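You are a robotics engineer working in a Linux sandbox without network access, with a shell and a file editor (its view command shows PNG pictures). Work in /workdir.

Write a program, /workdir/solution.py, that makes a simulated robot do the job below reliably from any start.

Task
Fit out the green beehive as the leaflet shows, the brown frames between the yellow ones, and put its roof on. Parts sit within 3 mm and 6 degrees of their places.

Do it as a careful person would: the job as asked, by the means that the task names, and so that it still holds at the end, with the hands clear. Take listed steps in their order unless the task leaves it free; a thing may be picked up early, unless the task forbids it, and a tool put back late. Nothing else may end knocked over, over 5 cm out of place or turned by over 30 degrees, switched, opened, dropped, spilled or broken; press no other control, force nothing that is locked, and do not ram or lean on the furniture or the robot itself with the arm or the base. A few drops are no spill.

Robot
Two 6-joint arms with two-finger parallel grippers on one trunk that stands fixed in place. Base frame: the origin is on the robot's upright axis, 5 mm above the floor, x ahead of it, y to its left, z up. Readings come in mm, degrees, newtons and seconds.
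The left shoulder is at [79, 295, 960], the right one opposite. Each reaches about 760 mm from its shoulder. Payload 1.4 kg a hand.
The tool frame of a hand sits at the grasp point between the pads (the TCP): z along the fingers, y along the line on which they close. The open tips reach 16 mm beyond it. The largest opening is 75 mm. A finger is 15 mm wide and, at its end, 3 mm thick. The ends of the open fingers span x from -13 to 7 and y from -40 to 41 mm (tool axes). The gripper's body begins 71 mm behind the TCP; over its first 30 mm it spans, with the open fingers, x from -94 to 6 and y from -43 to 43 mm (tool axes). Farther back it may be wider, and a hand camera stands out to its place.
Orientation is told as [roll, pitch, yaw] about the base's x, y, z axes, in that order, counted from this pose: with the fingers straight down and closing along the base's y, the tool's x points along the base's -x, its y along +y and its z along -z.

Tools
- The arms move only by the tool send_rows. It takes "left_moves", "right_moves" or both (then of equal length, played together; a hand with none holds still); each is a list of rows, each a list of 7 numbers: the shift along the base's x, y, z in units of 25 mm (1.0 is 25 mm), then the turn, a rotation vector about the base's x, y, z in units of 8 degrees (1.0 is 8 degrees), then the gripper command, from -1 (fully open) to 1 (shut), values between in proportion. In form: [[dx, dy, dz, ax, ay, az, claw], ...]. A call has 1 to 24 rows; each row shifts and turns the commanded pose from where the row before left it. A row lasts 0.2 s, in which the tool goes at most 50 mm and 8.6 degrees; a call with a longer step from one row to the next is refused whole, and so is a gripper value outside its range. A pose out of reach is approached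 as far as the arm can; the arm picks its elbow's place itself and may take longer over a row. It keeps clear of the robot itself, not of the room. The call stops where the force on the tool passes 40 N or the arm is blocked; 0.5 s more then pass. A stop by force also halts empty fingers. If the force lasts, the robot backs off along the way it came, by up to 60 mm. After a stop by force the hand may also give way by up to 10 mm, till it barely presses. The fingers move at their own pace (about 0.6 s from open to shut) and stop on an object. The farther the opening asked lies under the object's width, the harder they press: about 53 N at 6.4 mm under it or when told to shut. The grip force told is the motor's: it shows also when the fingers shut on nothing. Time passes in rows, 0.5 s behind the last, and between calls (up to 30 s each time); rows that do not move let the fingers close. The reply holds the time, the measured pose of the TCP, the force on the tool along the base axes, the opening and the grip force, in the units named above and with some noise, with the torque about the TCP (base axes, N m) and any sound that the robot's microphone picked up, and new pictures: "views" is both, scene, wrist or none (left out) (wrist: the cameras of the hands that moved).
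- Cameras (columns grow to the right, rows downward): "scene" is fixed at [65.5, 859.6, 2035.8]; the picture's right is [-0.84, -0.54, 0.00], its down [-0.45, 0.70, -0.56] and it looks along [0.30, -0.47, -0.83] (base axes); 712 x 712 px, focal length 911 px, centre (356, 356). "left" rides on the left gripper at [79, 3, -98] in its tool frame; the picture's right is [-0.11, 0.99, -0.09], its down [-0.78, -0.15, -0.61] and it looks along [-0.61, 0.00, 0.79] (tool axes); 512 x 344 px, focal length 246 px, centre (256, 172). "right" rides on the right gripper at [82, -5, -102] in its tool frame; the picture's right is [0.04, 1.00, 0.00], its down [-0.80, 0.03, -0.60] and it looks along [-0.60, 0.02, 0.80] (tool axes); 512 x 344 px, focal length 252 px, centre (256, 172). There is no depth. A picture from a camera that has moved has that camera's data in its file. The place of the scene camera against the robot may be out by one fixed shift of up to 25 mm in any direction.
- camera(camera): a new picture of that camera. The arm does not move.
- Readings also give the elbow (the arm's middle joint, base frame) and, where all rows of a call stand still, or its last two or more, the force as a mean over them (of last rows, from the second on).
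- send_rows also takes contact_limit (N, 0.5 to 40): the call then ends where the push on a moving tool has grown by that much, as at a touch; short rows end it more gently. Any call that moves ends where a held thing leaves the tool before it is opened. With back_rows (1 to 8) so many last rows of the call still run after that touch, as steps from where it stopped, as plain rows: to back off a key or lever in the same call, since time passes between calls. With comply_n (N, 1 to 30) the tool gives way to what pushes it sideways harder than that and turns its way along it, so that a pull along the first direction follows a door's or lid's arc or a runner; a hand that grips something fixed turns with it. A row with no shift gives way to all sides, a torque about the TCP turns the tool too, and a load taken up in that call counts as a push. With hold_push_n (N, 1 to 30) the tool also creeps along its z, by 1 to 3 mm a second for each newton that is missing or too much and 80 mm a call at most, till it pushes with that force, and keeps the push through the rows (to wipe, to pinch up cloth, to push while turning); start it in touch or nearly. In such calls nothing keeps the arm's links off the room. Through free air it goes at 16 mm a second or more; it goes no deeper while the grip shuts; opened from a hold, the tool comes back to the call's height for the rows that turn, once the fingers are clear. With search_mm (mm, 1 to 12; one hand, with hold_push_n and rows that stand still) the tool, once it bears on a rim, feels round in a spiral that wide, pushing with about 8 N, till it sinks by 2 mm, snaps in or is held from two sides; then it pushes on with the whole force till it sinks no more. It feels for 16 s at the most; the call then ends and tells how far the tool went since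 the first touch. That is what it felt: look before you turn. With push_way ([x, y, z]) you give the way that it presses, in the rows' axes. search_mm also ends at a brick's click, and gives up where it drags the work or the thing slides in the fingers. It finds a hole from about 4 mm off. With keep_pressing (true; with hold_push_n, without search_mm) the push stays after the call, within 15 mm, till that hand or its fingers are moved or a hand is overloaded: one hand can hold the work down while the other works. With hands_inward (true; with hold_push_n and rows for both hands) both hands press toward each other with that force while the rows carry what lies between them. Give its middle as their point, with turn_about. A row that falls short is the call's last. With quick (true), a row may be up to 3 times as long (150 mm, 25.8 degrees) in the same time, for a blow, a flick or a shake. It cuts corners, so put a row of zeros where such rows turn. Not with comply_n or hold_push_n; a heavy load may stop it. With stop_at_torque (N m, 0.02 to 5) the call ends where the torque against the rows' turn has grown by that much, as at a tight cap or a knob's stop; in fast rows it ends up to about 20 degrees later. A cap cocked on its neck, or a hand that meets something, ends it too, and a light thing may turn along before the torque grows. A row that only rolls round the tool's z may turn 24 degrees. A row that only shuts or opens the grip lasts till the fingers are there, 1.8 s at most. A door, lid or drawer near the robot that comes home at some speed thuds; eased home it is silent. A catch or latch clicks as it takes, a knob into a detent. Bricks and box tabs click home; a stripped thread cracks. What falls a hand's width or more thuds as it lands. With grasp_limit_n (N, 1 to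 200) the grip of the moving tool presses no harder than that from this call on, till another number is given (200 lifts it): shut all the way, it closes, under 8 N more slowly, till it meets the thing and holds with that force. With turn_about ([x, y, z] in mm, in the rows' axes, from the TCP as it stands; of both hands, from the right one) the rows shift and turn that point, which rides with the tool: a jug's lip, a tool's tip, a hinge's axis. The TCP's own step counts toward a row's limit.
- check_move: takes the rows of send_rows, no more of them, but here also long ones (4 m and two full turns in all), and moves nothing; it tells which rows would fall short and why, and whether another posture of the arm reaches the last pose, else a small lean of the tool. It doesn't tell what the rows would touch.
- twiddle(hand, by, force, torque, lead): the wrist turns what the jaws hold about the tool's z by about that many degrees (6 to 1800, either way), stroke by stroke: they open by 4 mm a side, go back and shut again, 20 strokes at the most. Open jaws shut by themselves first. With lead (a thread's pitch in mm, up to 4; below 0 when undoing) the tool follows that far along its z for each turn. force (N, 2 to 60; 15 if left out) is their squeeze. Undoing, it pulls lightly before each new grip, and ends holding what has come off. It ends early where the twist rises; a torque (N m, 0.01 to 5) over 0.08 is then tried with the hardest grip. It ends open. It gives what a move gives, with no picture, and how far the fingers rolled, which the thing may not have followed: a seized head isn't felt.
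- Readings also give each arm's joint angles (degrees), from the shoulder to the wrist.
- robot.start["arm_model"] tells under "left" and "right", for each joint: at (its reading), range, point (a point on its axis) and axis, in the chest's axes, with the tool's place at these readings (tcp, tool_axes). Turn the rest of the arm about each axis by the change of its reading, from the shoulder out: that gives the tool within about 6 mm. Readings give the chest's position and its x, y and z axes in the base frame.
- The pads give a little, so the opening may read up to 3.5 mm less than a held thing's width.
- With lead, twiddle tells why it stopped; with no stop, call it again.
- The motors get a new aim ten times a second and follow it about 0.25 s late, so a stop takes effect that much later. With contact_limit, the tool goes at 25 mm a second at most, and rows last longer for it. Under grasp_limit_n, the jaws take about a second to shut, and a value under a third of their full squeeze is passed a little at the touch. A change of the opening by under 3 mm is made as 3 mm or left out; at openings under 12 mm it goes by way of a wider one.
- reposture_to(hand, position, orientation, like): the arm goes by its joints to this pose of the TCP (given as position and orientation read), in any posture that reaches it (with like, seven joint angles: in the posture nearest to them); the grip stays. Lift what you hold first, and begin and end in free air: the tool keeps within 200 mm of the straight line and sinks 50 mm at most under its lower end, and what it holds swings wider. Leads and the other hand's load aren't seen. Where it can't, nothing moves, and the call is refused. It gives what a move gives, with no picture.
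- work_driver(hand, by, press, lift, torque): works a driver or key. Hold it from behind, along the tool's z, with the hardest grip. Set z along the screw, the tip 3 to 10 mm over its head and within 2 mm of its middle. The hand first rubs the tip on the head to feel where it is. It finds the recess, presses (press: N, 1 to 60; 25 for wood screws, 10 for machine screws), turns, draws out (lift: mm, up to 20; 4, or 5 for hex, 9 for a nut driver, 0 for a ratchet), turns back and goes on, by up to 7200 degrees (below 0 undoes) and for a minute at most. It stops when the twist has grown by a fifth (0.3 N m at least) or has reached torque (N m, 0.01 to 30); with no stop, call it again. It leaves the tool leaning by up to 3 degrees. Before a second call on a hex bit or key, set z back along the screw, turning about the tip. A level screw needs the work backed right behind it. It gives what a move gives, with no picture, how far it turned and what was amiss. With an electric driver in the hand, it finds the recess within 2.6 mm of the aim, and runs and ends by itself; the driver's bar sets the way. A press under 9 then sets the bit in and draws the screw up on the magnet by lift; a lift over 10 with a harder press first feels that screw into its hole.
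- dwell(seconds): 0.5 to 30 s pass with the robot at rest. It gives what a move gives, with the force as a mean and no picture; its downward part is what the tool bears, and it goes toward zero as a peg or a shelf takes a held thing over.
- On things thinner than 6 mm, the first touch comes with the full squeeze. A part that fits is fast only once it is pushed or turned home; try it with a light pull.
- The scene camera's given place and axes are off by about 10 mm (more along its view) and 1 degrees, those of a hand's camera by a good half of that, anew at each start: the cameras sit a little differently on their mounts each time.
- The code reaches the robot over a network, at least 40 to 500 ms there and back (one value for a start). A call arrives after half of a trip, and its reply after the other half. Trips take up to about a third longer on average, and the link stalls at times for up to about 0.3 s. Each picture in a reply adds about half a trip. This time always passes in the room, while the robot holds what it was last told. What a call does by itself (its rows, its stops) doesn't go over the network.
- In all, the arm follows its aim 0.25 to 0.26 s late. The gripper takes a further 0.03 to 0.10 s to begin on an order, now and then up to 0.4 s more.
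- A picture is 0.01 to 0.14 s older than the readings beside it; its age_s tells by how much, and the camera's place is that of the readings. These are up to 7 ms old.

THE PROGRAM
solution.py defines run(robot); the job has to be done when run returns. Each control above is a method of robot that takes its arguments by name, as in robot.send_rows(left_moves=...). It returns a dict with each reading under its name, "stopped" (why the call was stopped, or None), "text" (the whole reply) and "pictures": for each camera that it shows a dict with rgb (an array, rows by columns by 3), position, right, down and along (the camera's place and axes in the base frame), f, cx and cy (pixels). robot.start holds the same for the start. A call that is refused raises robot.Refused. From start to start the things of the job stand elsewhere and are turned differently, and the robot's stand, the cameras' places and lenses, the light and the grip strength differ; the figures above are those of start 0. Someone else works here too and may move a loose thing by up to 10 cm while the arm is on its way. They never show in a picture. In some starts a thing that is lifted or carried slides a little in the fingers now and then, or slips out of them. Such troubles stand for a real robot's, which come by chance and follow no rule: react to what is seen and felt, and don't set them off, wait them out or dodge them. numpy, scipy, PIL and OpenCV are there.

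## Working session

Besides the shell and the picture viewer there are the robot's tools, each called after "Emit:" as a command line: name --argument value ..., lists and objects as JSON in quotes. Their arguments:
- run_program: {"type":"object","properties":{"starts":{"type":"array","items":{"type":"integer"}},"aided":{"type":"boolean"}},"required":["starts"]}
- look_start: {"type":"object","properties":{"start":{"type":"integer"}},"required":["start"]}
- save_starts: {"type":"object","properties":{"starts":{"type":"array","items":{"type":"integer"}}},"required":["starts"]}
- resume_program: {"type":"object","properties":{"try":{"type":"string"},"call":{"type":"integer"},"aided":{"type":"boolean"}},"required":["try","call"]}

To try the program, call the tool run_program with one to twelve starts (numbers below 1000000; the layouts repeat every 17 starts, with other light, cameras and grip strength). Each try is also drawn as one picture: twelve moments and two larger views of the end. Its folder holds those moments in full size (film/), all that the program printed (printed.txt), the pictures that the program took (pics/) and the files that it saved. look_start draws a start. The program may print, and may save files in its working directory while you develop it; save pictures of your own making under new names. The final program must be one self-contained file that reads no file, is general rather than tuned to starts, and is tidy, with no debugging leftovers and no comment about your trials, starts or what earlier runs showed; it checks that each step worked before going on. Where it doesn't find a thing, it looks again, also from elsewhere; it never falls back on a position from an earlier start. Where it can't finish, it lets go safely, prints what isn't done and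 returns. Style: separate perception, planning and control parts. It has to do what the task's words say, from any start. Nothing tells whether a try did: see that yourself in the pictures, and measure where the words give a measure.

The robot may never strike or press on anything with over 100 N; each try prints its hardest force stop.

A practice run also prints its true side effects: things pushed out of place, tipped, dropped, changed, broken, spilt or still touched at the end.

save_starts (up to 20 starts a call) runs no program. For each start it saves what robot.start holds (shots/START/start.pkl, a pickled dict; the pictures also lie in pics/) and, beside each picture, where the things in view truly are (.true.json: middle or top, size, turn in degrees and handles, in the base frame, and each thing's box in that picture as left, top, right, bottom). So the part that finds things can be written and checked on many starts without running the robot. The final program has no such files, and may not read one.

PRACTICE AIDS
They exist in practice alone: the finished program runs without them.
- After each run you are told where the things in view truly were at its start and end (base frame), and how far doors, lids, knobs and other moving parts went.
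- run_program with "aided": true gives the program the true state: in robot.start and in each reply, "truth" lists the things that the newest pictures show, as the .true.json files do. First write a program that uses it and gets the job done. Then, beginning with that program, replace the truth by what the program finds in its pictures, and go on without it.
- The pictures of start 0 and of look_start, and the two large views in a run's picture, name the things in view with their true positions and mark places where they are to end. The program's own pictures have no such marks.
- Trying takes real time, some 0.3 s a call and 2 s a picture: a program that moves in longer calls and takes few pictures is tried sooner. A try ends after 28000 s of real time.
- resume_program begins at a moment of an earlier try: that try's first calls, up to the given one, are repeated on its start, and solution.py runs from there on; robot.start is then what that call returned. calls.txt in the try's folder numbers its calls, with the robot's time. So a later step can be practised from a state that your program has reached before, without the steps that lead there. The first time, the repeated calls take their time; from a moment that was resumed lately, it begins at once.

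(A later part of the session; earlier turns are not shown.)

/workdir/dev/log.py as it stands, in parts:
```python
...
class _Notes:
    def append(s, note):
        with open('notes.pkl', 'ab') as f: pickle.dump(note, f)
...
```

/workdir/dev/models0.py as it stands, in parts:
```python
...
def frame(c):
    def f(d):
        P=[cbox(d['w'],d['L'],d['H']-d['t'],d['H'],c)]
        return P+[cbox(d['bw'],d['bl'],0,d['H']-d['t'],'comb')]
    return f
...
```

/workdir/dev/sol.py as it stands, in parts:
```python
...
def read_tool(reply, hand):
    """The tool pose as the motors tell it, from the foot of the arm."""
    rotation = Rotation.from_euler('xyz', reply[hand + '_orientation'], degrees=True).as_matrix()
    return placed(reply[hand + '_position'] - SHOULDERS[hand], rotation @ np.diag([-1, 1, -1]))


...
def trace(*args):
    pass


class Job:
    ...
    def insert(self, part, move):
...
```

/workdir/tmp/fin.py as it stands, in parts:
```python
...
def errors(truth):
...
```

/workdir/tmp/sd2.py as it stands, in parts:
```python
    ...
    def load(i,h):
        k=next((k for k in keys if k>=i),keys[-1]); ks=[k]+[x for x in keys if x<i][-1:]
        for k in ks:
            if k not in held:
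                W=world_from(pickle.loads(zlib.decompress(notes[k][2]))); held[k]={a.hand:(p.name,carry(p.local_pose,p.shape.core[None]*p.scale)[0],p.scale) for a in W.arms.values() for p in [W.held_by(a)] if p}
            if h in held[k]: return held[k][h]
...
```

```bash
cd /workdir; cat env.sh; cat tmp/sl.py; cat tmp/rl.py; cat tmp/tz.py; cat tmp/t; cat dev/rp.py | head -80; ls runs | tail -30; df -h . | tail -1
```

```text
export OMP_NUM_THREADS=1 OPENBLAS_NUM_THREADS=1
import sys; sys.path.insert(0,'/workdir/dev')
from st import *
for d in sorted(sum((glob.glob('/workdir/runs/'+a.replace('_','_start')) for a in sys.argv[1:]),[])):
    try: d,calls,notes,ev=load_run(d.split('/')[-1]); load_run.cache_clear()
    except Exception as e: continue
    for i,(n,kw,r) in enumerate(calls):
        if isinstance(r,dict) and r.get('stopped'):
            h=next((k.split('_')[0] for k in kw if 'moves' in k),'left'); p=next(calls[k][2] for k in range(i-1,0,-1) if isinstance(calls[k][2],dict) and 'left_position' in calls[k][2])
            mv=[l for l in open(d+'/trace.txt') if ' MOVE ' in l and int(l.split()[0])<i][-1].split("'")[1]
            print(d[-11:],i,mv,r['stopped'][:70],len(kw.get(h+'_moves',[])),np.round(p[h+'_position']),np.round(r[h+'_position']),r[h+'_finger_gap'])
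# releases of bung / plug: arm jump on opening, true pose before and after
import sys; sys.path.insert(0,'/workdir/tmp')
from fin import *
np.set_printoptions(precision=1,suppress=True,linewidth=200)
for d in sorted(glob.glob('/workdir/runs/'+sys.argv[1].replace('_','_start'))):
    run=d.split('/')[-1]; calls=pickle.load(open(d+'/log.pkl','rb'))['calls']; prev=''
    for l in open(d+'/trace.txt'):
        if 'SEATED feed bung' in l or 'SEATED cell plug' in l:
            if 'sought' in prev: continue
            n=int(l.split()[0]); k=11 if 'bung' in l else 12
            S=[i for i in range(n-12,n+1) if calls[i][0]=='send_rows']; h=list(calls[S[-1]][1])[0].split('_')[0]; g=[calls[i][2][h+'_finger_gap'] for i in S]
            j=next((j for j in range(len(S)-1,0,-1) if g[j]>g[j-1]+3),None)
            if j is None: continue
            P=lambda i:np.array(calls[i][2][h+'_position']); R=read_tool(calls[S[j]][2],h)[:3,:3]
            def tr(rng):
                for i in rng:
                    t=calls[i][2].get('truth')
                    if t and any(x['name']=='hive box' for x in t) and k in errors(t): e=errors(t); return e[k][[0,1,2,4]],e.get(10,np.zeros(5))[[2,4]]
                return None,None
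            b=tr(range(S[j]-1,S[j]-8,-1)); a=tr(range(n,S[j],-1))
            print(run[:3],run[9:],l.split()[3],'relax',P(S[j-1])-P(S[j-2]),'open',P(S[j])-P(S[j-1]),'y %.1f'%((P(S[j])-P(S[j-1]))@R[:,1]),'before',*b,'after',a[0],'POP' if a[0] is None or length(a[0])>6 else '')
        if 'examine' not in l: prev=l
import sys; sys.path.insert(0,'/workdir/dev')
from st import *
run=sys.argv[1].replace('_','_start'); d,calls,notes,ev=load_run(run); last={}
for i in range(int(sys.argv[2]),min(len(calls),int(sys.argv[3])+1)):
    r=calls[i][2]
    for t in (r.get('truth') or []) if isinstance(r,dict) else []:
        if any(k in t['name'] for k in sys.argv[4:]):
            v=([round(x) for x in t['centre']],round(t['yaw']),t.get('tilt',0))
            if last.get(t['name'])!=v: print(i,t['name'],*v)
            last[t['name']]=v
#!/bin/bash
awk -v a=$2 -v b=$3 '$1>=a && $1<=b' /workdir/runs/${1/_/_start}/trace.txt | sed 's/  */ /g; s/ cpu.*//' | cut -c1-${4:-125}
import sys,pickle,time,glob; sys.path.insert(0,'/workdir/dev')
from tworld import *
def calls_of(run):
    d=glob.glob(f'/workdir/runs/{run}')[0]; L=pickle.load(open(d+'/log.pkl','rb'))
    files={c:sorted(glob.glob(f'{d}/pics/*_{c}.png'),key=lambda f:int(f.split('/')[-1].split('_')[0])) for c in('left','right','scene')}
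    for _,_,r in L['calls']:
        if isinstance(r,dict):
            for c,p in r['pictures'].items(): p['file']=files[c].pop(0) if files[c] else None
    return d,L['calls'],L['notes']
def with_rgb(d,i,r):
    r=dict(r); r['pictures']={c:{**p,'rgb':cv2.imread(p['file'])[:,:,::-1].copy()} for c,p in r['pictures'].items()}; return r
def overlay(W,pic,sc=2,things=None,mask=True):
    im=cv2.resize((np.clip(pic.colours,0,1)**.85*255).astype(np.uint8)[:,:,::-1],None,fx=sc,fy=sc,interpolation=cv2.INTER_CUBIC).copy()
    sv=W.save()
    with W.at(pic.postures):
        for o in Tracker(W).outlines(pic,things or W.known(),spacing=3):
            m=Matches(o,3); _,w=m.pull(o.pixels,.8)
            for p,wi,w0 in zip(o.pixels,w,o.weights): cv2.circle(im,tuple((((p+.5)*sc-.5)*8).round().astype(int)),6,(0,255,0) if wi>.5*w0 else (0,0,255),-1,cv2.LINE_AA,3)
    W.restore(sv)
    if mask:
        h=cv2.resize((pic.robot_depths<1e6).astype(np.uint8),None,fx=sc,fy=sc,interpolation=cv2.INTER_NEAREST); im[(cv2.dilate(h,np.ones((2,2)))-h)>0]=(255,128,0)
    return im[::-1,::-1].copy() if pic.size[0]==512 else cv2.copyMakeBorder(cv2.resize(im,(int(344*sc),)*2,interpolation=cv2.INTER_AREA),0,0,0,int(512*sc)-int(344*sc),cv2.BORDER_CONSTANT)
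def tile(ims,cols,out='/workdir/tmp/a.png',labels=None):
    ims=list(ims)
    for i,im in enumerate(ims): cv2.putText(im,str(labels[i] if labels else i),(5,18),0,.6,(0,255,255),2)
    while len(ims)%cols: ims.append(ims[0]*0)
    cv2.imwrite(out,np.vstack([np.hstack(ims[k:k+cols]) for k in range(0,len(ims),cols)]))
def errors(W,truth):
    out=[]
    for t in W.things:
        c=[u for u in truth if NAMES.get(u['name'],u['name'])==t.name]
        if not t.known: out.append(t.name+' MISSING'); continue
        if not c: continue
        p=carry(inverse(W.base.pose),t.middle[None])[0]; u=min(c,key=lambda u:length(u['centre']-p)); e=p-u['centre']
        per=360 if t.name in('hive','crown board','landing board','entrance slide','vent slide') else 180
        yaw=(np.degrees(np.arctan2(t.pose[1,0],t.pose[0,0]))-u['yaw']+per/2)%per-per/2
        if any(k in t.name for k in('bung','plug')): yaw=0
        out.append((t.name,e,yaw))
    return out
015_start58
015_start59
015_start60
015_start61
016_start0
017_start0
018_start1000
018_start1001
018_start1002
018_start1003
018_start62
018_start63
018_start64
018_start65
018_start66
018_start67
018_start71
018_start74
019_start62
019_start63
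019_start65
019_start68
019_start69
019_start70
019_start71
019_start72
019_start73
019_start75
019_start76
019_start77
/dev/vda        252G   13G   69G  16% /
```

```bash
cd /workdir; . ./env.sh; python tmp/sl.py '014_*' '015_*' '018_??' '019_??' 2>&1 | cut -c1-220
```

```text
018_start63 1429 feed bung stopped in row 7 (left hand): the held thing left the tool; the comman 14 [ 297. -105.  815.] [ 412. -121.  911.] 0.0
018_start63 1463 feed bung stopped in row 7 (left hand): the held thing left the tool; the comman 20 [344. -99. 806.] [ 431. -109.  909.] 0.0
019_start69 977 cell plug stopped in row 11 (left hand): the held thing left the tool; the comma 13 [ 421. -134.  811.] [ 375. -234. 1074.] 0.0
019_start70 717 crown board stopped in row 6 (right hand): the held thing left the tool; the comma 8 [ 293. -418.  768.] [ 293. -415.  805.] 0.0
019_start73 129 entrance slide stopped in row 11 (left hand): the held thing left the tool; the comma 19 [337. 113. 840.] [350.  11. 904.] 0.0
019_start73 886 crown board stopped in row 10 (right hand): the held thing left the tool; the comm 16 [ 556. -347.  942.] [ 670. -300.  974.] 0.0
019_start76 877 roof stopped in row 7 (left hand): the held thing left the tool; the comman 8 [607. 298. 808.] [623. 298. 875.] 0.0
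```

```bash
cd /workdir; . ./env.sh; tmp/t 019_73 870 1000 160 | head -60; python tmp/tz.py 019_73 870 1000 crown "hive box"
```

```text
880 before grasp [0.3 -0.1 -0.1 -0.2 0.8 0.2] gap 37.3 crown:85/184
883 lifted [0.7 -0.2 -0.3 -0.2 0.9 0.2] gap 15.4 crown:83/181
886 HEARD/STOPPED None stopped in row 10 (right hand): the held thing left the tool; the commanded pose is now the measured one
887 SETBACK the right arm was stopped: stopped in row 10 (right hand): the held thing left the tool; the commanded pose is now the measured one
895 sought crown board 0.23/423 True [ 745. -388. 12.]
895 SETBACK no way to bring the crown board to its place
895 SETBACK no way to bring the crown board to its place
895 SETBACK no way to bring the crown board to its place
895 SETBACK no way to bring the crown board to its place
895 SETBACK no way to bring the crown board to its place
895 SETBACK no way to bring the crown board to its place
895 SETBACK no way to bring the crown board to its place
870 hive box [533, -74, 805] -101 0
870 crown board [307, -350, 747] -111 0
882 crown board [306, -349, 785] -111 0
885 crown board [561, -346, 935] -104 25
886 crown board [747, -381, 747] -109 0
```

```bash
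cd /workdir; . ./env.sh; cat tmp/fin.py; python tmp/rl.py '019_??' | cut -c1-200
```

```text
# true seat errors of parts over time (aided runs): prints when the set of badly seated parts changes at MOVE marks
import sys; sys.path.insert(0,'/workdir/dev')
from st import *
NAMES={'hive box':'hive','queen excluder':'excluder','syrup feeder':'feeder','cork float':'float','hive roof':'roof'}
def errors(truth):
    h=next(t for t in truth if t['name']=='hive box'); s=h['size'][0]/245.8; out={}
    H=placed(np.array(h['centre'],float))@turned(2,h['yaw']*DEG)@placed(-SHAPES['hive'].middle*s)
    for k,seat in enumerate(SEATS):
        p=np.array(seat.place,float)
        if seat.host!='hive': p=p+next(x for x in SEATS if x.part==seat.host).place
        goal=(p+SHAPES[seat.part].middle)*s
        c=[t for t in truth if NAMES.get(t['name'],t['name'])==seat.part]
        if c:
            e=[np.r_[carry(inverse(H),np.array([t['centre']],float))[0]-goal,((t['yaw']-h['yaw']+90)%180-90)*(HANDLING[seat.part].headings<3),t.get('tilt',0)] for t in c]
            out[k]=min(e,key=lambda e:length(e[:3]))
    return out
if __name__=='__main__':
  for d in sorted(glob.glob('/workdir/runs/'+sys.argv[1].replace('_','_start'))):
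    run=d.split('/')[-1]; d,calls,notes,ev=load_run(run); known={}; last={}; line=[]
    marks=[int(l.split()[0]) for l in open(d+'/trace.txt') if ' MOVE ' in l]+[len(calls)-1]
    for i,c in enumerate(calls):
        tr=c[2].get('truth') if isinstance(c[2],dict) else None
        if tr and any(t['name']=='hive box' for t in tr): known.update({k:e for k,e in errors(tr).items() if length(e[:3])<20 or 'frame' not in SEATS[k].part})
        if i in marks:
            bad={k:e.round().astype(int).tolist() for k,e in known.items() if (length(e[:3])<20 or i==len(calls)-1) and (length(e[:3])>2.9 or abs(e[3])>4 or e[4]>4)}
            if set(bad)!=set(last) or i==len(calls)-1: line.append(f"{i}:{ {SEATS[k].part[:5]+str(k):e for k,e in bad.items()} }")
            last=bad
    print(run,*line,'worst',max((round(length(e[:3]),1),SEATS[k].part) for k,e in known.items())); load_run.cache_clear()
019 62 bung relax [-0.7  0.4  0.2] open [0.9 0.8 3.9] y 0.7 before [0.1 0.2 2.3 1. ] [1.7 0. ] after [1.1 0.3 1.3 1. ] 
019 62 plug relax [-0.5  0.2  1. ] open [-0.2  0.8  0. ] y 0.8 before [-0.2  1.9  1.4  1. ] [0.7 0. ] after [-0.2  1.9  1.4  0. ] 
019 63 bung relax [-0.3  0.4  0.7] open [0.2 0.2 0. ] y 0.3 before [1.5 1.4 0.3 1. ] [-0.4  0. ] after [1.5 1.4 0.3 0. ] 
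019 63 plug relax [-0.2  0.6 -0.6] open [1.2 0.3 2.2] y -1.2 before [ 0.9 -0.2  2.4  6. ] [0.6 0. ] after [ 0.9 -0.2  2.4  6. ] POP
019 65 bung relax [0.4 0.1 2.6] open [ 0.  -0.2  0. ] y 0.0 before [0.7 0.2 4.1 4. ] [0.5 0. ] after [-0.3  0.3  1.1  0. ] 
019 65 plug relax [-0.5  0.7 -0.5] open [-0.5  0.6  0. ] y 0.8 before [-0.9  1.2  2.2  0. ] [0.5 0. ] after [ 2.  -1.1  5.2 32. ] POP
019 65 plug relax [ 0.1  0.2 -0.4] open [0.2 0.1 0. ] y 0.2 before [ 1.  -1.   2.2  3. ] [0.5 0. ] after [ 1.  -1.   2.2  3. ] 
019 69 bung relax [-0.4  0.3  0.4] open [-0.2  0.4  0.1] y -0.3 before [ 0.6 -1.2  0.9  3. ] [0.2 0. ] after [ 0.6 -1.2 -0.1  0. ] 
019 70 bung relax [-0.2  0.  -0.4] open [0.  0.1 0.2] y -0.1 before [ 1.6 -0.9  1.8  1. ] [1.1 0. ] after [ 1.6 -0.9  0.8  0. ] 
019 70 plug relax [-0.1  0.7 -0.3] open [-0.2  0.3  0. ] y -0.1 before [ 0.  -0.5  1.9  1. ] [1.1 0. ] after [ 0.  -0.5  1.9  1. ] 
019 72 bung relax [ 0.1  0.5 -0.1] open [-0.2  0.5  0. ] y 0.5 before [0.8 0.2 2.4 4. ] [0.8 0. ] after [0.8 0.2 2.4 4. ] 
019 72 plug relax [-0.4  0.4 -0.2] open [-0.2  0.1  0.1] y 0.2 before [ 0.6 -1.2  1.5  3. ] [0.8 0. ] after [ 0.6 -1.2  1.5  0. ] 
019 75 bung relax [-0.1  0.4 -0.1] open [0.  0.5 0.2] y 0.5 before [-0.4  1.1  0.9  2. ] [0.3 0. ] after [-0.4  1.1 -0.1  0. ] 
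019 75 plug relax [-0.7  0.2 -0.3] open [-0.2  0.   1.6] y -0.1 before [0.1 1.1 1.1 2. ] [0.3 0. ] after [0.1 1.1 0.1 0. ] 
019 76 bung relax [-0.1  0.5  1.8] open [0.  0.5 2.6] y 0.5 before [-0.3 -1.4  3.8  2. ] [0.1 0. ] after [-3.   1.   4.8 23. ] POP
019 76 bung relax [-0.2  0.1 -0.8] open [0.6 0.5 2.3] y 0.4 before [ 0.4 -0.1  0.8  2. ] [0.1 0. ] after [ 0.4 -0.1 -0.2  0. ] 
019 76 plug relax [-0.5  1.1  1. ] open [-0.7  0.7 -1.1] y 0.9 before [0.  0.7 0.9 2. ] [0.1 0. ] after [0.  0.7 0.9 2. ] 
019 77 bung relax [-0.4  0.5  2.8] open [0.9 0.9 3.4] y 0.8 before [-0.5  1.5  5.6  3. ] [1. 0.] after [-115.1   84.3 -140.4    0. ] POP
019 77 plug relax [-0.8  1.  -0.5] open [0.5 0.7 1.8] y 0.5 before [ 1.2 -0.8  1.7  1. ] [1. 0.] after [ 1.2 -0.8  1.7  1. ] 
```

```bash
cd /workdir; . ./env.sh; cat > tmp/bp.py <<'E'
# per call: reading, force, true part/crown offsets in hive frame.  run a b seatindex
import sys; sys.path.insert(0,'/workdir/tmp')
from fin import *
np.set_printoptions(precision=1,suppress=True,linewidth=200)
run=sys.argv[1].replace('_','_start'); d='/workdir/runs/'+run; calls=pickle.load(open(d+'/log.pkl','rb'))['calls']; k=int(sys.argv[4])
T={}
for l in open(d+'/trace.txt'):
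    if l.split()[0].isdigit(): T.setdefault(int(l.split()[0]),[]).append(' '.join(l.split()[1:3]))
for i in range(int(sys.argv[2]),int(sys.argv[3])+1):
    n,kw,r=calls[i]
    t=r.get('truth'); e=errors(t) if t and any(x['name']=='hive box' for x in t) else {}
    if n=='send_rows':
        h=list(kw)[0].split('_')[0]
        print(i,len(kw[h+'_moves']),np.array(r[h+'_position']),np.array(r[h+'_orientation']),'F',np.array(r[h+'_force']),r[h+'_finger_gap'],'|',e[k][[0,1,2,4]] if k in e else '',e[10][[2,4]] if 10 in e else '',*T.get(i,''))
    elif i in T: print(i,'   ',e[k][[0,1,2,4]] if k in e else '',e[10][[2,4]] if 10 in e else '',*T[i])
E
grep -n "MOVE\|SEATED" runs/019_start77/trace.txt | grep "bung\|plug" | cut -c1-100;  grep -n "MOVE\|SEATED" runs/019_start70/trace.txt | grep "bung\|plug" | cut -c1-100
```

```text
179:757 MOVE ('feed bung', 'r28 w41 [0.0 0.0 20.0]', 2.8, 'seat') cpu 241 sim 1173 wall 1787
190:812   SEATED feed bung [-0.8 0.3 0.5 -0.1 -0.3 0.0] hive:84/267,79/183 crown:59/228,70/116 feed 
195:835   SEATED feed bung [-0.6 0.1 0.2 -0.1 -0.3 0.0] hive:79/131,83/193,83/248,83/136,84/244,85/1
196:835 MOVE ('cell plug', 'r36 w32 [0.0 0.0 20.0]', 3.5, 'seat') cpu 270 sim 1341 wall 1976
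207:888   SEATED cell plug [0.1 -0.0 0.2 -0.1 -0.1 0.0] hive:86/198,83/165 crown:74/156,75/24 feed :
176:781 MOVE ('feed bung', 'r-24 w42 [-0.0 0.0 20.4]', 2.1, 'seat') cpu 196 sim 1387 wall 1933
186:830   SEATED feed bung [-0.2 -0.7 0.0 -0.1 -0.2 -0.0] hive:85/157,84/188 crown:81/55,61/98
187:830 MOVE ('cell plug', 'r-36 w33 [0.0 0.0 20.4]', 2.5, 'seat') cpu 208 sim 1480 wall 2045
197:879   SEATED cell plug [0.2 -0.6 0.2 0.2 0.1 -0.0] hive:83/158,82/166 crown:81/108,67/16
```

```bash
cd /workdir; . ./env.sh; python tmp/bp.py 019_77 788 812 11; echo; python tmp/bp.py 019_70 858 879 12;  python tmp/tz.py 019_70 825 880 bung
```

```text
789     [ 0.6  0.6 13.6  2. ] [1. 0.] hover 8.8
790 2 [ 585.5 -187.9  932.2] [  0.3 -27.9   6.3] F [-2.3  0.1  0.2] 40.9 | [-0.5  1.5 14.6  1. ] [1. 0.]
791 2 [ 587.2 -188.7  935.2] [  0.1 -28.1   6.5] F [0.1 0.2 0.4] 40.9 | [-0.8  3.5 16.6  1. ] [1. 0.]
792 2 [ 583.8 -189.4  931.4] [  0.  -27.    6.5] F [-2.2 -0.6 -1.2] 40.9 | [-0.2 -0.5 13.6  2. ] [1. 0.]
793 2 [ 586.4 -188.   934.4] [  0.2 -27.9   6.6] F [4.3 0.4 0. ] 40.9 | [-0.6  2.5 14.6  1. ] [1. 0.]
794 2 [ 583.  -189.4  933.4] [  0.  -27.4   6.4] F [2.3 0.7 0.2] 40.9 | [ 0.8 -0.4 14.6  2. ] [1. 0.]
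795 2 [ 588.1 -188.2  937.2] [  0.2 -28.5   6.4] F [3.  1.  0.7] 40.9 | [-1.9  4.3 18.6  1. ] [1. 0.]
796 2 [ 584.7 -190.   934.5] [  0.  -27.4   6.5] F [-0.3  0.7  0.6] 40.9 | [-0.4  0.5 16.6  2. ] [1. 0.]
797 2 [ 589.2 -188.1  937. ] [  0.1 -28.2   6.5] F [ 0.3  0.1 -0.9] 40.9 | [-2.   5.3 18.6  1. ] [1. 0.]
798 2 [ 586.8 -187.6  933.9] [  0.1 -27.5   6.2] F [3.3 0.1 1.9] 40.9 | [-0.8  3.5 15.6  2. ] [1. 0.] lined [-0.9
799 4 [ 586.4 -188.2  921. ] [  0.  -25.9   6.3] F [-3.4 -0.3 -0.5] 40.9 | [-0.6  2.5  3.6  3. ] [1. 0.]
801     [-0.6  2.5  3.6  3. ] [1. 0.] stroke [-0.6
802 24 [ 586.8 -189.4  920.6] [  0.  -26.1   5.7] F [ 0.3 -0.1 -0.2] 40.9 | [-1.6  2.3  2.6  3. ] [1. 0.]
804     [-1.6  2.3  2.6  3. ] [1. 0.] home 5
805 24 [ 586.  -190.5  921.2] [  0.4 -26.2   5.3] F [-3.1 -0.6 -1.7] 40.9 | [-0.5  1.5  2.6  2. ] [1. 0.]
807     [-0.5  1.5  2.6  2. ] [1. 0.] home 5
808 2 [ 585.6 -190.   924. ] [  0.3 -26.2   5.3] F [-2.9 -1.4 -0.5] 40.9 | [-0.5  1.5  5.6  3. ] [1. 0.]
809 5 [ 586.5 -189.1  927.4] [  0.3 -26.5   5.3] F [-2.5 -1.1 -1.3] 52.8 | [-114.7   81.4 -139.4    3. ] [1. 0.] HEARD/STOPPED thud
810 8 [ 577.8 -188.7  970.5] [  0.4 -26.6   5.5] F [-2.7  0.  -0.5] 52.8 | [-115.1   84.3 -140.4    0. ] [1. 0.]
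812     [-115.1   84.3 -140.4    0. ] [1. 0.] examine 0.13/77 SEATED feed

858 5 [553.2 -75.2 907.5] [  0.5  32.4 140. ] F [ 0.6 -0.5  0.8] 32.2 | [ 0.5 -0.5  9.9  1. ] [1.1 0. ]
860     [ 0.5 -0.5  9.9  1. ] [1.1 0. ] hover 9.0
861 2 [554.2 -76.6 909.5] [  0.5  32.7 139.8] F [-0.3 -0.5 -1. ] 32.3 | [ 0.3  0.5 10.9  0. ] [1.1 0. ]
862 2 [555.  -76.9 913.6] [ -0.4  32.9 139.3] F [ 2.1  2.2 -0.1] 32.2 | [ 0.3  0.5 14.9  0. ] [1.1 0. ]
863 2 [555.7 -77.6 912.9] [ -0.8  33.  138.6] F [-3.6 -2.7 -0.4] 32.2 | [ 0.2  1.5 15.9  1. ] [1.1 0. ]
864 2 [554.9 -77.3 912. ] [ -0.5  33.  138.8] F [-2.  -1.3 -0.2] 32.2 | [ 0.2  1.5 14.9  1. ] [1.1 0. ] lined [-0.2
865 4 [554.5 -77.7 905.1] [  0.5  33.  139.4] F [-1.  -1.8 -0.4] 32.2 | [1.3 0.7 7.9 0. ] [1.1 0. ]
866 4 [554.5 -77.6 905. ] [  0.5  33.1 139.5] F [-0.2 -1.   0. ] 32.2 | [1.3 0.7 7.9 0. ] [1.1 0. ]
868     [1.3 0.7 7.9 0. ] [1.1 0. ] stroke [0.2
869 24 [554.8 -78.9 899.7] [  0.1  33.4 138.9] F [1.6 0.7 0.9] 32.2 | [-0.1  0.4  1.9  1. ] [1.1 0. ]
871     [0.8 0.6 1.9 1. ] [1.1 0. ] home 5
872 24 [553.8 -79.2 899.7] [ -0.2  33.7 138.4] F [ 2.5  3.1 -0.4] 32.2 | [ 0.  -0.5  1.9  1. ] [1.1 0. ]
874     [ 0.  -0.5  1.9  1. ] [1.1 0. ] home 5
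875 2 [553.7 -78.5 899.4] [ -0.2  33.7 138.5] F [-1.4 -0.7  0.6] 32.2 | [ 0.  -0.5  1.9  1. ] [1.1 0. ]
876 5 [553.5 -78.2 899.4] [ -0.2  33.7 138.6] F [-0.9 -0.6 -1.5] 40.2 | [ 0.  -0.5  1.9  1. ] [1.1 0. ]
877 8 [545.4 -72.2 942.7] [ -0.2  33.7 138.6] F [-2.7 -3.4 -0.4] 40.2 | [ 0.  -0.5  1.9  1. ] [1.1 0. ]
879     [ 0.  -0.5  1.9  1. ] [1.1 0. ] examine 0.67/46 SEATED cell
825 feed bung [561, -225, 892] -76 1
827 feed bung [561, -225, 891] -76 0
866 feed bung [562, -224, 891] -76 0
869 feed bung [561, -225, 901] -108 141
871 feed bung [561, -225, 901] -108 142
872 feed bung [560, -225, 901] -107 145
873 feed bung [561, -225, 901] -107 145
875 feed bung [561, -224, 901] -106 146
```

```bash
cd /workdir; . ./env.sh; for s in 63 72; do grep -n "MOVE\|SEATED" runs/019_start$s/trace.txt | grep "bung\|plug" | cut -c1-90; done; a=$(grep "SEATED cell" runs/019_start63/trace.txt | head -1 | cut -d' ' -f1); python tmp/bp.py 019_63 $((a-32)) $a 12; a=$(grep "SEATED feed b" runs/019_start72/trace.txt | head -1 | cut -d' ' -f1); python tmp/bp.py 019_72 $((a-24)) $a 11
```

```text
216:934 MOVE ('feed bung', 'l40 w41 [0.0 0.0 19.8]', 4.4, 'seat') cpu 199 sim 1398 wall 20
230:990   SEATED feed bung [0.7 1.4 -0.4 0.4 -0.0 0.0] hive:73/104,81/154 crown:69/46,39/1
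231:990 MOVE ('cell plug', 'l-28 w32 [0.0 0.0 19.8]', 1.8, 'seat') cpu 225 sim 1494 wall 2
249:1064   SEATED cell plug [-0.8 -0.6 0.2 -0.0 0.3 0.0] hive:83/126,86/158 crown:83/103,7
257:1063 MOVE ('feed bung', 'r36 w40 [0.0 0.0 19.3]', 4.3, 'seat') cpu 234 sim 1665 wall 2
268:1112   SEATED feed bung [-0.2 -0.5 0.7 -2.1 0.2 -0.0] hive:78/162,84/284 crown:77/161,
269:1112 MOVE ('cell plug', 'r32 w31 [0.0 0.0 19.3]', 3.6, 'seat') cpu 245 sim 1756 wall 2
279:1161   SEATED cell plug [-0.2 0.1 -0.1 0.5 -0.0 0.0] hive:81/261,83/216 crown:77/204,7
1032 2 [524.9 145.4 923.9] [-1.3 29.  92.3] F [-1.5 -0.1 -0.5] 31.4 | [ 0.8  2.9 13.4  1. ] [-0.4  0. ] lined [1.
1033 4 [524.1 145.2 911.5] [ 0.5 28.8 93.2] F [-3.9 -0.4  0.3] 31.4 | [0.5 2.  1.4 1. ] [-0.4  0. ]
1035     [0.2 1.  2.4 1. ] [0.6 0. ] stroke [0.7
1036 24 [524.1 143.3 912.1] [-0.3 29.7 92.1] F [3.1 0.4 1.5] 31.4 | [1.2 0.7 1.4 1. ] [-0.4  0. ]
1038     [1.2 0.7 1.4 1. ] [-0.4  0. ] home 5
1039 24 [523.5 143.3 912.2] [-0.7 30.4 91.5] F [ 3.6 -0.8  0.9] 31.4 | [1.2 0.7 1.4 1. ] [-0.4  0. ]
1041     [1.2 0.7 1.4 1. ] [-0.4  0. ] home 10
1042 24 [522.6 143.  912.4] [-0.8 30.9 91.2] F [1.8 1.3 1.2] 31.2 | [ 0.9 -0.2  1.4  2. ] [-0.4  0. ]
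1044     [ 0.9 -0.2  1.4  2. ] [-0.4  0. ] home 16
1045 24 [522.9 144.3 912.4] [-1.2 31.7 91.2] F [5.9 0.5 0.6] 31.1 | [-0.1  0.1  1.4  3. ] [-0.4  0. ]
1047     [-0.1  0.1  1.4  3. ] [-0.4  0. ] home 22
1048 24 [522.  143.8 912.2] [-0.9 32.6 91.2] F [3.7 1.9 1.7] 31.1 | [-0.4 -0.9  1.4  4. ] [-0.4  0. ]
1050     [-0.4 -0.9  1.4  4. ] [-0.4  0. ] home 27
1051 24 [522.7 144.5 912.2] [-1.2 33.4 91.2] F [3.  0.3 1.6] 31.2 | [-0.1  0.1  1.4  4. ] [-0.4  0. ]
1053     [-0.1  0.1  1.4  4. ] [-0.4  0. ] home 5
1054 24 [522.9 144.5 912.5] [-1.1 34.2 91.3] F [3.2 1.4 1. ] 31.2 | [ 0.9 -0.2  1.4  5. ] [-0.4  0. ]
1056     [ 0.9 -0.2  1.4  5. ] [-0.4  0. ] home 10
1057 24 [522.9 144.8 912.6] [-1.2 34.9 91.1] F [ 3.9  0.9 -0.5] 31.2 | [ 0.9 -0.2  2.4  6. ] [-0.4  0. ]
1059     [ 0.9 -0.2  2.4  6. ] [-0.4  0. ] home 16
1060 2 [522.7 145.4 912. ] [-1.  34.9 91.2] F [-1.6  0.2 -1. ] 31.2 | [ 0.9 -0.2  2.4  6. ] [0.6 0. ]
1061 5 [523.9 145.7 914.2] [-1.3 34.9 91.1] F [-1.5 -0.9 -0.3] 39.2 | [ 0.9 -0.2  2.4  6. ] [-0.4  0. ]
1062 8 [524.1 157.1 956.7] [-1.5 34.9 91.1] F [ 0.   0.2 -1. ] 39.2 | [ 0.9 -0.2  2.4  6. ] [-0.4  0. ]
1064     [ 0.9 -0.2  2.4  6. ] [-0.4  0. ] examine 0.77/51 SEATED cell
1088 21 [573.7 -46.8 980. ] [  49.3   -7.8 -153. ] F [-2.4  1.  -0.9] 3.5 | [ 1.2  1.1 27.4  1. ] [0.8 0. ]
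1091 5 [ 619.3 -139.5  909.4] [  3.9 -38.   18.2] F [4.5 1.7 0.6] 39.5 | [ 0.8  0.2 12.4  2. ] [0.8 0. ]
1093     [ 0.8  0.2 12.4  2. ] [0.8 0. ] hover 8.5
1094 2 [ 618.7 -139.1  908.5] [  4.2 -37.7  17.6] F [ 0.4  1.1 -0.2] 39.5 | [ 0.8  0.2 12.4  2. ] [0.8 0. ] lined [
1095 4 [ 618.2 -138.3  902.6] [  4.3 -37.2  17.5] F [-2.8 -1.4  0.4] 39.5 | [-0.1  0.5  7.4  2. ] [0.8 0. ]
1096 4 [ 618.1 -138.2  902.6] [  4.3 -37.2  17.5] F [-3.2 -0.6  1.4] 39.5 | [-0.1  0.5  7.4  2. ] [0.8 0. ]
1098     [-0.1  0.5  7.4  2. ] [0.8 0. ] stroke [0.0
1099 24 [ 619.3 -138.7  899.4] [  4.5 -38.1  16.8] F [-3.5  0.   1.1] 39.5 | [-1.1  0.9  4.4  3. ] [0.8 0. ]
1101     [-1.1  0.9  4.4  3. ] [0.8 0. ] home 5
1102 24 [ 619.1 -140.2  898.3] [  4.5 -38.9  16.2] F [ 1.1  2.  -0.6] 39.5 | [0.8 0.2 2.4 3. ] [0.8 0. ]
1104     [0.8 0.2 2.4 3. ] [0.8 0. ] home 10
1105 24 [ 618.6 -140.1  897.8] [  4.4 -39.5  15.9] F [3.  1.2 0.2] 39.5 | [0.8 0.2 2.4 4. ] [0.8 0. ]
1107     [0.8 0.2 2.4 4. ] [0.8 0. ] home 5
1108 2 [ 618.7 -139.6  897.7] [  4.3 -39.4  15.9] F [0.7 1.2 0.4] 39.5 | [0.8 0.2 2.4 4. ] [0.8 0. ]
1109 5 [ 618.5 -139.1  897.7] [  4.3 -39.4  15.9] F [ 1.5  0.3 -0.1] 51.5 | [0.8 0.2 2.4 4. ] [0.8 0. ]
1110 8 [ 608.6 -144.7  941.5] [  4.1 -39.8  15.8] F [ 1.7 -0.2 -1.7] 51.5 | [0.8 0.2 2.4 4. ] [0.8 0. ]
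1112     [0.8 0.2 2.4 4. ] [0.8 0. ] examine 0.82/78 SEATED feed MOVE ('cell
```

```bash
cd /workdir; . ./env.sh; tmp/t 019_63 1030 1064 130; tmp/t 019_72 1093 1112 130; cat dev/tr.py; cat dev/x2.py; cat build.py; grep -n "PAD_MIDDLE =\|^FINGER\|JOINT_LOW\|^TRUNK\|^SHOULDERS" -A1 src/a_geometry.py | head -30
```

```text
1032 lined [1. 0.5] [1.3 1.2 13.8] [-0.1 -0.3 0.9] max 14.0 
1035 stroke [0.7 -0.1 2.1] [-1.3 0.3 0.9] max 2.6 hive:77/159,85/124 cell :66/18,75/14
1038 home 5 [1.2 0.4 2.1] [-0.9 -0.5 0.1] max 2.4 hive:77/159,85/122 cell :66/20,73/16
1041 home 10 [0.7 0.2 2.1] [-0.7 -1.1 -0.2] max 2.7 hive:79/158,85/125 cell :65/20,72/14
1044 home 16 [0.5 0.0 2.2] [-0.6 -1.4 -0.3] max 2.8 hive:74/156,84/136 cell :64/20,72/12
1047 home 22 [-0.0 0.2 2.1] [-0.5 -2.1 -0.2] max 2.9 hive:83/135,86/139 cell :65/21,72/12
1050 home 27 [-0.0 0.0 1.9] [-0.9 -2.8 -0.3] max 3.1 hive:86/126,85/159 cell :66/22,70/10
1053 home 5 [0.2 0.4 2.0] [-0.7 -3.6 -0.3] max 3.4 hive:87/129,85/157 cell :66/22,70/10
1056 home 10 [0.1 0.4 2.1] [-0.9 -4.2 -0.2] max 3.8 hive:86/132,85/156 cell :65/23,70/10
1059 home 16 [-0.0 0.2 2.1] [-0.9 -4.7 -0.3] max 4.0 hive:86/132,85/157 cell :67/24,70/10
1064 examine 0.77/51 0.70/60
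1064 SEATED cell plug [-0.8 -0.6 0.2 -0.0 0.3 0.0] hive:83/126,86/158 crown:83/103,79/82
1093 hover 8.5 aim [0. 0.] [0.6 0.7 12.5] [0.2 -0.1 -0.1] max 12.6 hive:74/110,84/200 feed :67/38,72/17
1094 lined [ 0.1 -0.3] [0.1 0.2 12.0] [0.0 0.2 -0.4] max 12.1 
1098 stroke [0.0 1.1 6.7] [2.9 0.3 -0.8] max 7.8 hive:71/108,85/206 feed :76/31,69/11
1101 home 5 [-0.3 1.2 3.3] [3.9 0.3 -1.4] max 4.8 hive:78/77,85/204 feed :78/28,67/10
1104 home 10 [0.1 0.7 1.4] [4.4 0.2 -2.1] max 3.1 hive:73/80,84/216 feed :79/39,66/10
1107 home 5 [0.4 0.6 1.3] [4.9 0.1 -2.7] max 3.1 hive:78/76,84/249 feed :78/32,68/9
1112 examine 0.82/78 0.74/91
1112 SEATED feed bung [-0.2 -0.5 0.7 -2.1 0.2 -0.0] hive:78/162,84/284 crown:77/161,80/158
1112 MOVE ('cell plug', 'r32 w31 [0.0 0.0 19.3]', 3.6, 'seat')

_U = np.array([1, 1, 1, DEG, DEG, DEG])
_OUT = open('trace.txt', 'w', buffering=1)
def _p(*a): print(*a, file=_OUT)
def _f(v): return '[' + ' '.join(f'{x:.1f}' for x in np.ravel(v)) + ']'
def _miss(part, goal):
    m = placed(part.shape.middle * part.scale); return _f(twist_of(inverse(goal @ m) @ part.pose @ m) / _U)
def _now(): return round(next(c[2]['time'] for c in ROBOT.calls[::-1] if isinstance(c[2], dict) and 'time' in c[2]))
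_W0 = _time.time()
def trace(what, *a):
    n = len(ROBOT.calls) - 1; tilt = lambda g: f"{g.arm.hand[0]}{np.degrees(np.arctan2(-g.tool[2,0],-g.tool[2,2])):.0f} w{g.width:.0f} {_f(carry(g.tool, PAD_MIDDLE[None]))}"
    if what == 'nudge': EVENTS.append((n, what, a[0].name, a[1], a[2], a[3], a[0].joints - a[1], a[4]))
    elif a and isinstance(a[0], Insertion):
        o = a[0].offsets(a[1]); t = twist_of(inverse(a[0].seat.pose(a[0].hand.world)) @ a[0].part.pose @ inverse(a[0].goal) @ a[0].seat.pose(a[0].hand.world))[3:] / DEG
        EVENTS.append((n, what, SEATS.index(a[0].seat), o, t))
        _p(n, '   ', what, _f(o.mean(0)), _f(t), f'max {o[:, 2].max():.1f}', '' if 'lined' in what else LAST[0])
    elif what == 'move': m = a[0]; _p(n, 'MOVE', m and (m.part.name, tilt(m.grip), round(float(m.cost), 1), 'seat' if m.seat else tilt(m.taker) if m.taker else 'haul' if m.hauled else 'table'), 'cpu', round(_time.process_time()), 'sim', _now(), 'wall', round(_time.time() - _W0))
    elif what in ('before grasp', 'lifted'): _p(n, '  ', what, _f(twist_of(inverse(a[1].arm.pose) @ a[0].pose @ a[1].tool) / _U), 'gap', a[1].arm.posture.gap, LAST[0])
    elif what == 'seated': _p(n, '  SEATED', a[0].name, _miss(a[0], a[1].pose_for(a[0], a[2])), LAST[0])
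    else: _p(n, what, *a)
    if what in ('move', 'SETBACK'): _dump()
LAST = ['']
_follow = Eyes._follow
def _logged_follow(self, pictures, needed):
    before = _zlib.compress(pickle.dumps(state_of(self.world)), 1); s = _follow(self, pictures, needed)
    for p in pictures: NOTES.append((p.call, getattr(p.carrier, 'hand', 'scene'), before, self.world.belief.mean.copy(), {h: vars(q) for h, q in p.postures.items()}, p.surface_mean))
    LAST[0] = ' '.join(f'{t.name[:5]}:' + ','.join(f'{f[t].share*100:.0f}/{f[t].expected:.0f}' if t in f else '-' for f in s) for t in self.world.things if t in needed or support_for([t], s).under(.45))
    return s
_shoot, _develop = Eyes.shoot, Eyes.develop
def _shoot2(self, camera): return {**_shoot(self, camera), 'call': len(ROBOT.calls) - 1}
def _develop2(self, shot): p = _develop(self, shot); p.call = shot['call']; return p
Eyes.shoot, Eyes.develop = _shoot2, _develop2
Eyes._follow = _logged_follow
def state_of(W):
    ref = lambda p: None if p is None else p.hand if isinstance(p, ArmModel) else W.things.index(p)
    return dict(mean=W.belief.mean, cov=W.belief.cov[np.triu_indices(len(W.belief.mean))], things=[(t.name, ref(t.parent), t.anchor, t.misses) for t in W.things], table=W.table, scene=W.scene_camera.anchor,
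                arms={h: (a.posture.joints, a.posture.gap, a.posture.play, a.camera_mount, a.posture.strain) for h, a in W.arms.items()})
import os
_S = int(os.getcwd().rsplit('start', 1)[1])
def _drop_run(self):
    self.survey(); W = self.world; rnd = np.random.default_rng(_S)
    for k in (4, 11, 12, 0, 1, 2, 3, 5, 6, 8, 10, 13):
        seat = SEATS[k]; part = self.candidates(seat)[0]
        try:
            move = self.planner.next_move([part], seat)
            if not move: continue
            arm = move.grip.arm; hand = self.hands[arm]; trace('move', move)
            self.park(W.other(arm)); self.pick(part, move)
            if move.seat and k not in (4, 13) and rnd.random() < (.7 if k in (1, 2, 6, 10, 11) else .3): self.bring(part, placed(seat.exit(W)) @ move.pose)
            else: hand.glide(placed(rnd.normal(size=3) * (8, 8, 0) + 5 * Z) @ arm.pose)
        except Setback as e: trace('SETBACK', e)
        if part.parent not in self.hands: continue
        try:
            hand.set_gap(hand.gap + 14); hand.set_gap(0); hand.servo.bear(0)
            if hand.gap > 1.2: self.let_go(arm, part, None)
            W.let_fall(part); pics = []
            for a in (arm, W.other(arm)):
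                with suppress(Setback):
                    self.park(W.other(a))
                    for joints in self.planner.viewpoints(a, part.middle):
                        self.travel(a, joints); pics.append(self.eyes.picture(a.hand))
            pics.append(self.eyes.picture('scene'))
            s = self.eyes.examine(part, pics[:-1]); f = s.share > .55 or self.eyes.search(part, pics, 130)
            trace('DROP', W.things.index(part), part.name, pics[0].call, pics[-1].call, f'{s.share:.2f}', f, part.middle.round())
        except Setback as e: trace('SETBACK', e)
if _S >= 1000: Job.run = _drop_run
import sys,glob
s=''.join(open(f).read() for f in sorted(glob.glob('/workdir/src/*.py')))
open('/workdir/dev/sol.py','w').write(s)
if len(sys.argv)>1:
    for f in sys.argv[1:]:
        if f!='final': s+='\n\n'+open('/workdir/dev/'+f+'.py').read()
    open('/workdir/solution.py','w').write(s)
101:SHOULDERS = {hand: np.array([60.0, 300 * side, 960]) for hand, side in SIDES.items()}
102-# For each joint: the offset from the joint before, the axis, and the sense of the turn.
--
106:JOINT_LOW = np.array([-145, -86, 22, -88, -88, -116]) * DEG
107-JOINT_HIGH = np.array([145, 116, 173, 88, 88, 116]) * DEG
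--
112:PAD_MIDDLE = np.array([-1.5, 0, 9])
113-# Sections through a finger in the tool frame: z, x of its back and its front, and its thickness.
114:FINGER = np.array([[16.3, -5.7, 5.1, 2.3], [9, -12.8, 7.1, 2.3], [0, -20, 6.7, 4.2], [-10, -27.4, 6.7, 5.9],
115-                   [-20, -36.5, 7.1, 9.1], [-30, -49, 7.2, 13.4], [-40, -63, 7.2, 17.6],
--
168:    return np.nan_to_num(np.minimum(joints - JOINT_LOW, JOINT_HIGH - joints).min(-1), nan=-1.0)
169-
--
205:TRUNK = np.array([[-200.0, -460, 805], [160, 460, 895]])
```

```bash
cd /workdir; . ./env.sh; cat tmp/jc.py; python tmp/jc.py 019_77 757 812 | cut -c1-170
```

```text
import sys; sys.path.insert(0,'/workdir/dev')
from st import *
run=sys.argv[1].replace('_','_start'); d,calls,notes,ev=load_run(run); a,b=map(int,sys.argv[2:4])
cmd={h:read_tool(calls[0][2],h) for h in SIDES}; q={h:read_joints(calls[0][2],h) for h in SIDES}
for i,(n,kw,r) in enumerate(calls):
    if n=='reposture_to' and isinstance(r,dict): cmd[kw['hand']]=read_tool({kw['hand']+'_position':kw['position'],kw['hand']+'_orientation':kw['orientation']},kw['hand'])
    if n=='send_rows':
        h=[k for k in kw if 'moves' in k][0].split('_')[0]
        for row in np.array(kw[h+'_moves']): cmd[h]=placed(cmd[h][:3,3]+25*row[:3],Rotation.from_rotvec(row[3:6]*8*DEG).as_matrix()@cmd[h][:3,:3])
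        q1=read_joints(r,h)
        if a<=i<=b: print(i,h[0],len(kw[h+'_moves']),'dq',(q1-q[h])/DEG,'q-c',(q1-solve_joints(cmd[h]))/DEG,r[h+'_force'],r[h+'_finger_gap']); last=q1
        q[h]=q1
print((last/DEG).round())
758 l 20 dq [ 30.43 -15.01   7.65  27.76  28.4   55.69] q-c [-0.    0.95 -0.55 -0.29 -0.59 -0.22] [0.7, 0.5, -0.7] 3.0
759 l 20 dq [ 28.09 -14.1    7.63  24.79  26.2   50.89] q-c [ 0.19  0.68 -0.09 -0.93 -0.6  -0.56] [1.1, 0.9, 0.8] 3.0
760 r 5 dq [ 0.04  0.07 -0.11 -0.09  0.21 -0.08] q-c [ 0.18  0.65 -1.3   0.46  0.22 -0.27] [-1.9, 0.3, -1.3] 63.5
762 r 18 dq [ 16.47 -17.99  30.69 -23.51  -4.06  68.87] q-c [-0.12  1.79 -1.6   0.82  0.58 -0.8 ] [2.1, 0.3, -0.7] 63.5
763 r 17 dq [  6.6  -10.8   12.07 -18.53  -9.5   66.09] q-c [-0.22  1.73 -2.04  1.79  0.19 -0.53] [2.0, 1.2, 0.1] 63.5
764 r 17 dq [ 3.86 -4.23 18.17 -7.06 -0.82 29.03] q-c [ 0.07  0.08 -1.95  0.39 -0.33  0.31] [0.2, -0.2, 0.5] 63.5
767 r 7 dq [-0.65  0.77 12.66  1.77  2.63 -2.89] q-c [ 0.21 -0.03 -0.88 -0.06 -0.57  0.47] [-0.4, 1.8, 0.1] 63.5
769 r 6 dq [ 1.48  3.59  0.79 -5.29 -0.04 -1.11] q-c [-0.13 -0.26 -1.42  1.39 -0.01  0.35] [0.4, -0.8, 1.6] 63.5
771 r 6 dq [ 0.69  3.94  0.95 -5.1  -0.2  -0.51] q-c [-0.21 -0.21 -1.28  1.31  0.46  0.65] [-0.8, 1.0, 0.0] 63.5
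773 r 5 dq [-0.02 -0.04 -0.03  0.1   0.01 -0.02] q-c [ 0.05  0.38 -0.79  0.75 -0.1   0.03] [-1.0, 0.1, -0.2] 40.9
774 r 8 dq [-0.36 -6.37 -2.48  9.11 -0.    0.12] q-c [ 0.31  1.08 -0.09  0.26 -0.11  0.09] [0.7, 0.4, 0.0] 40.9
777 r 22 dq [-12.13   8.63 -54.8   30.91 -20.61 -40.43] q-c [ 0.23  0.1  -1.03  0.58  0.64  0.81] [-2.2, -0.7, -1.0] 40.9
780 r 8 dq [ -9.78  19.7  -21.     6.72  -5.19 -17.18] q-c [ 0.32  0.66 -2.35  1.42  0.5   0.52] [-6.2, -0.9, -2.1] 40.9
782 l 5 dq [-0.13 -0.04 -0.01 -0.06 -0.1   0.08] q-c [ 0.17  0.26  0.03 -0.34 -0.08 -0.  ] [-0.3, 0.4, 0.0] 3.0
783 l 21 dq [-36.5   23.33 -20.02 -25.23 -25.1  -54.96] q-c [ 0.55 -1.21  1.84  0.2   0.42  0.31] [-0.5, -0.1, 0.5] 3.0
784 l 21 dq [-34.    22.82 -21.01 -23.07 -23.21 -51.11] q-c [ 0.34 -1.16  1.08  0.38  0.43  0.21] [-1.5, 0.1, 0.1] 3.0
787 r 5 dq [ 0.37 -0.82  4.66 -4.03 -0.29 -0.02] q-c [-0.19  2.   -2.03  1.6   0.46  0.16] [3.5, 0.3, 0.5] 40.9
790 r 2 dq [-0.01  0.1   0.04 -0.42  0.38 -0.09] q-c [ 0.07  0.25 -1.26  1.46 -0.3   0.08] [-2.3, 0.1, 0.2] 40.9
791 r 2 dq [-0.07  0.25 -1.03  0.51 -0.09  0.28] q-c [ 0.02  1.45 -2.95  1.72 -0.03 -0.43] [0.1, 0.2, 0.4] 40.9
792 r 2 dq [ 0.    0.24  0.13  0.71  0.   -0.02] q-c [ 0.08  0.49 -2.52  1.19  0.01  0.06] [-2.2, -0.6, -1.2] 40.9
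793 r 2 dq [ 0.06 -0.22 -0.03 -0.63  0.1   0.03] q-c [ 0.15  2.07 -1.52  1.49  0.1   0.11] [4.3, 0.4, 0.0] 40.9
794 r 2 dq [-0.03 -0.44  0.84  0.16 -0.2  -0.2 ] q-c [ 0.07  1.74 -1.81  0.81  0.41  0.34] [2.3, 0.7, 0.2] 40.9
795 r 2 dq [-0.01  0.29 -1.06 -0.36  0.1   0.09] q-c [ 0.09  0.34 -2.23  1.78  0.1   0.15] [3.0, 1.0, 0.7] 40.9
796 r 2 dq [-0.1   0.16  0.02  0.89 -0.    0.11] q-c [-0.02  0.29 -2.69  1.32  0.07 -0.2 ] [-0.3, 0.7, 0.6] 40.9
797 r 2 dq [ 0.11  0.76 -1.71  0.21 -0.07 -0.02] q-c [ 0.15  0.87 -3.18  2.33  0.03  0.08] [0.3, 0.1, -0.9] 40.9
798 r 2 dq [ 0.11  0.04  0.45  0.16 -0.11 -0.4 ] q-c [ 0.17  0.37 -2.75  0.74 -0.05  0.19] [3.3, 0.1, 1.9] 40.9
799 r 4 dq [-0.09  1.81 -0.74  0.54  0.16  0.04] q-c [ 0.01  0.75 -2.94  2.09  0.16  0.09] [-3.4, -0.3, -0.5] 40.9
802 r 24 dq [-0.12 -0.24  0.58 -0.5  -0.19 -0.41] q-c [ 0.47  2.64 -4.1   2.98 -0.73 -0.75] [0.3, -0.1, -0.2] 40.9
805 r 24 dq [-0.17 -0.51  0.8  -0.39  0.21 -0.19] q-c [ 0.33  2.26 -3.54  2.71 -0.25 -0.56] [-3.1, -0.6, -1.7] 40.9
808 r 2 dq [ 0.09  0.05 -0.75  0.72 -0.11 -0.09] q-c [ 0.2   1.16 -2.91  2.02 -0.1  -0.04] [-2.9, -1.4, -0.5] 40.9
809 r 5 dq [ 0.07 -0.03 -0.62  0.3  -0.   -0.02] q-c [ 0.17  1.18 -2.86  1.68 -0.    0.04] [-2.5, -1.1, -1.3] 52.8
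810 r 8 dq [  0.23   0.11 -10.19  10.     0.03  -0.01] q-c [-0.13  0.82 -2.75  1.11  0.05  0.12] [-2.7, 0.0, -0.5] 52.8
[12. 49. 38. 67. -3. -6.]
```

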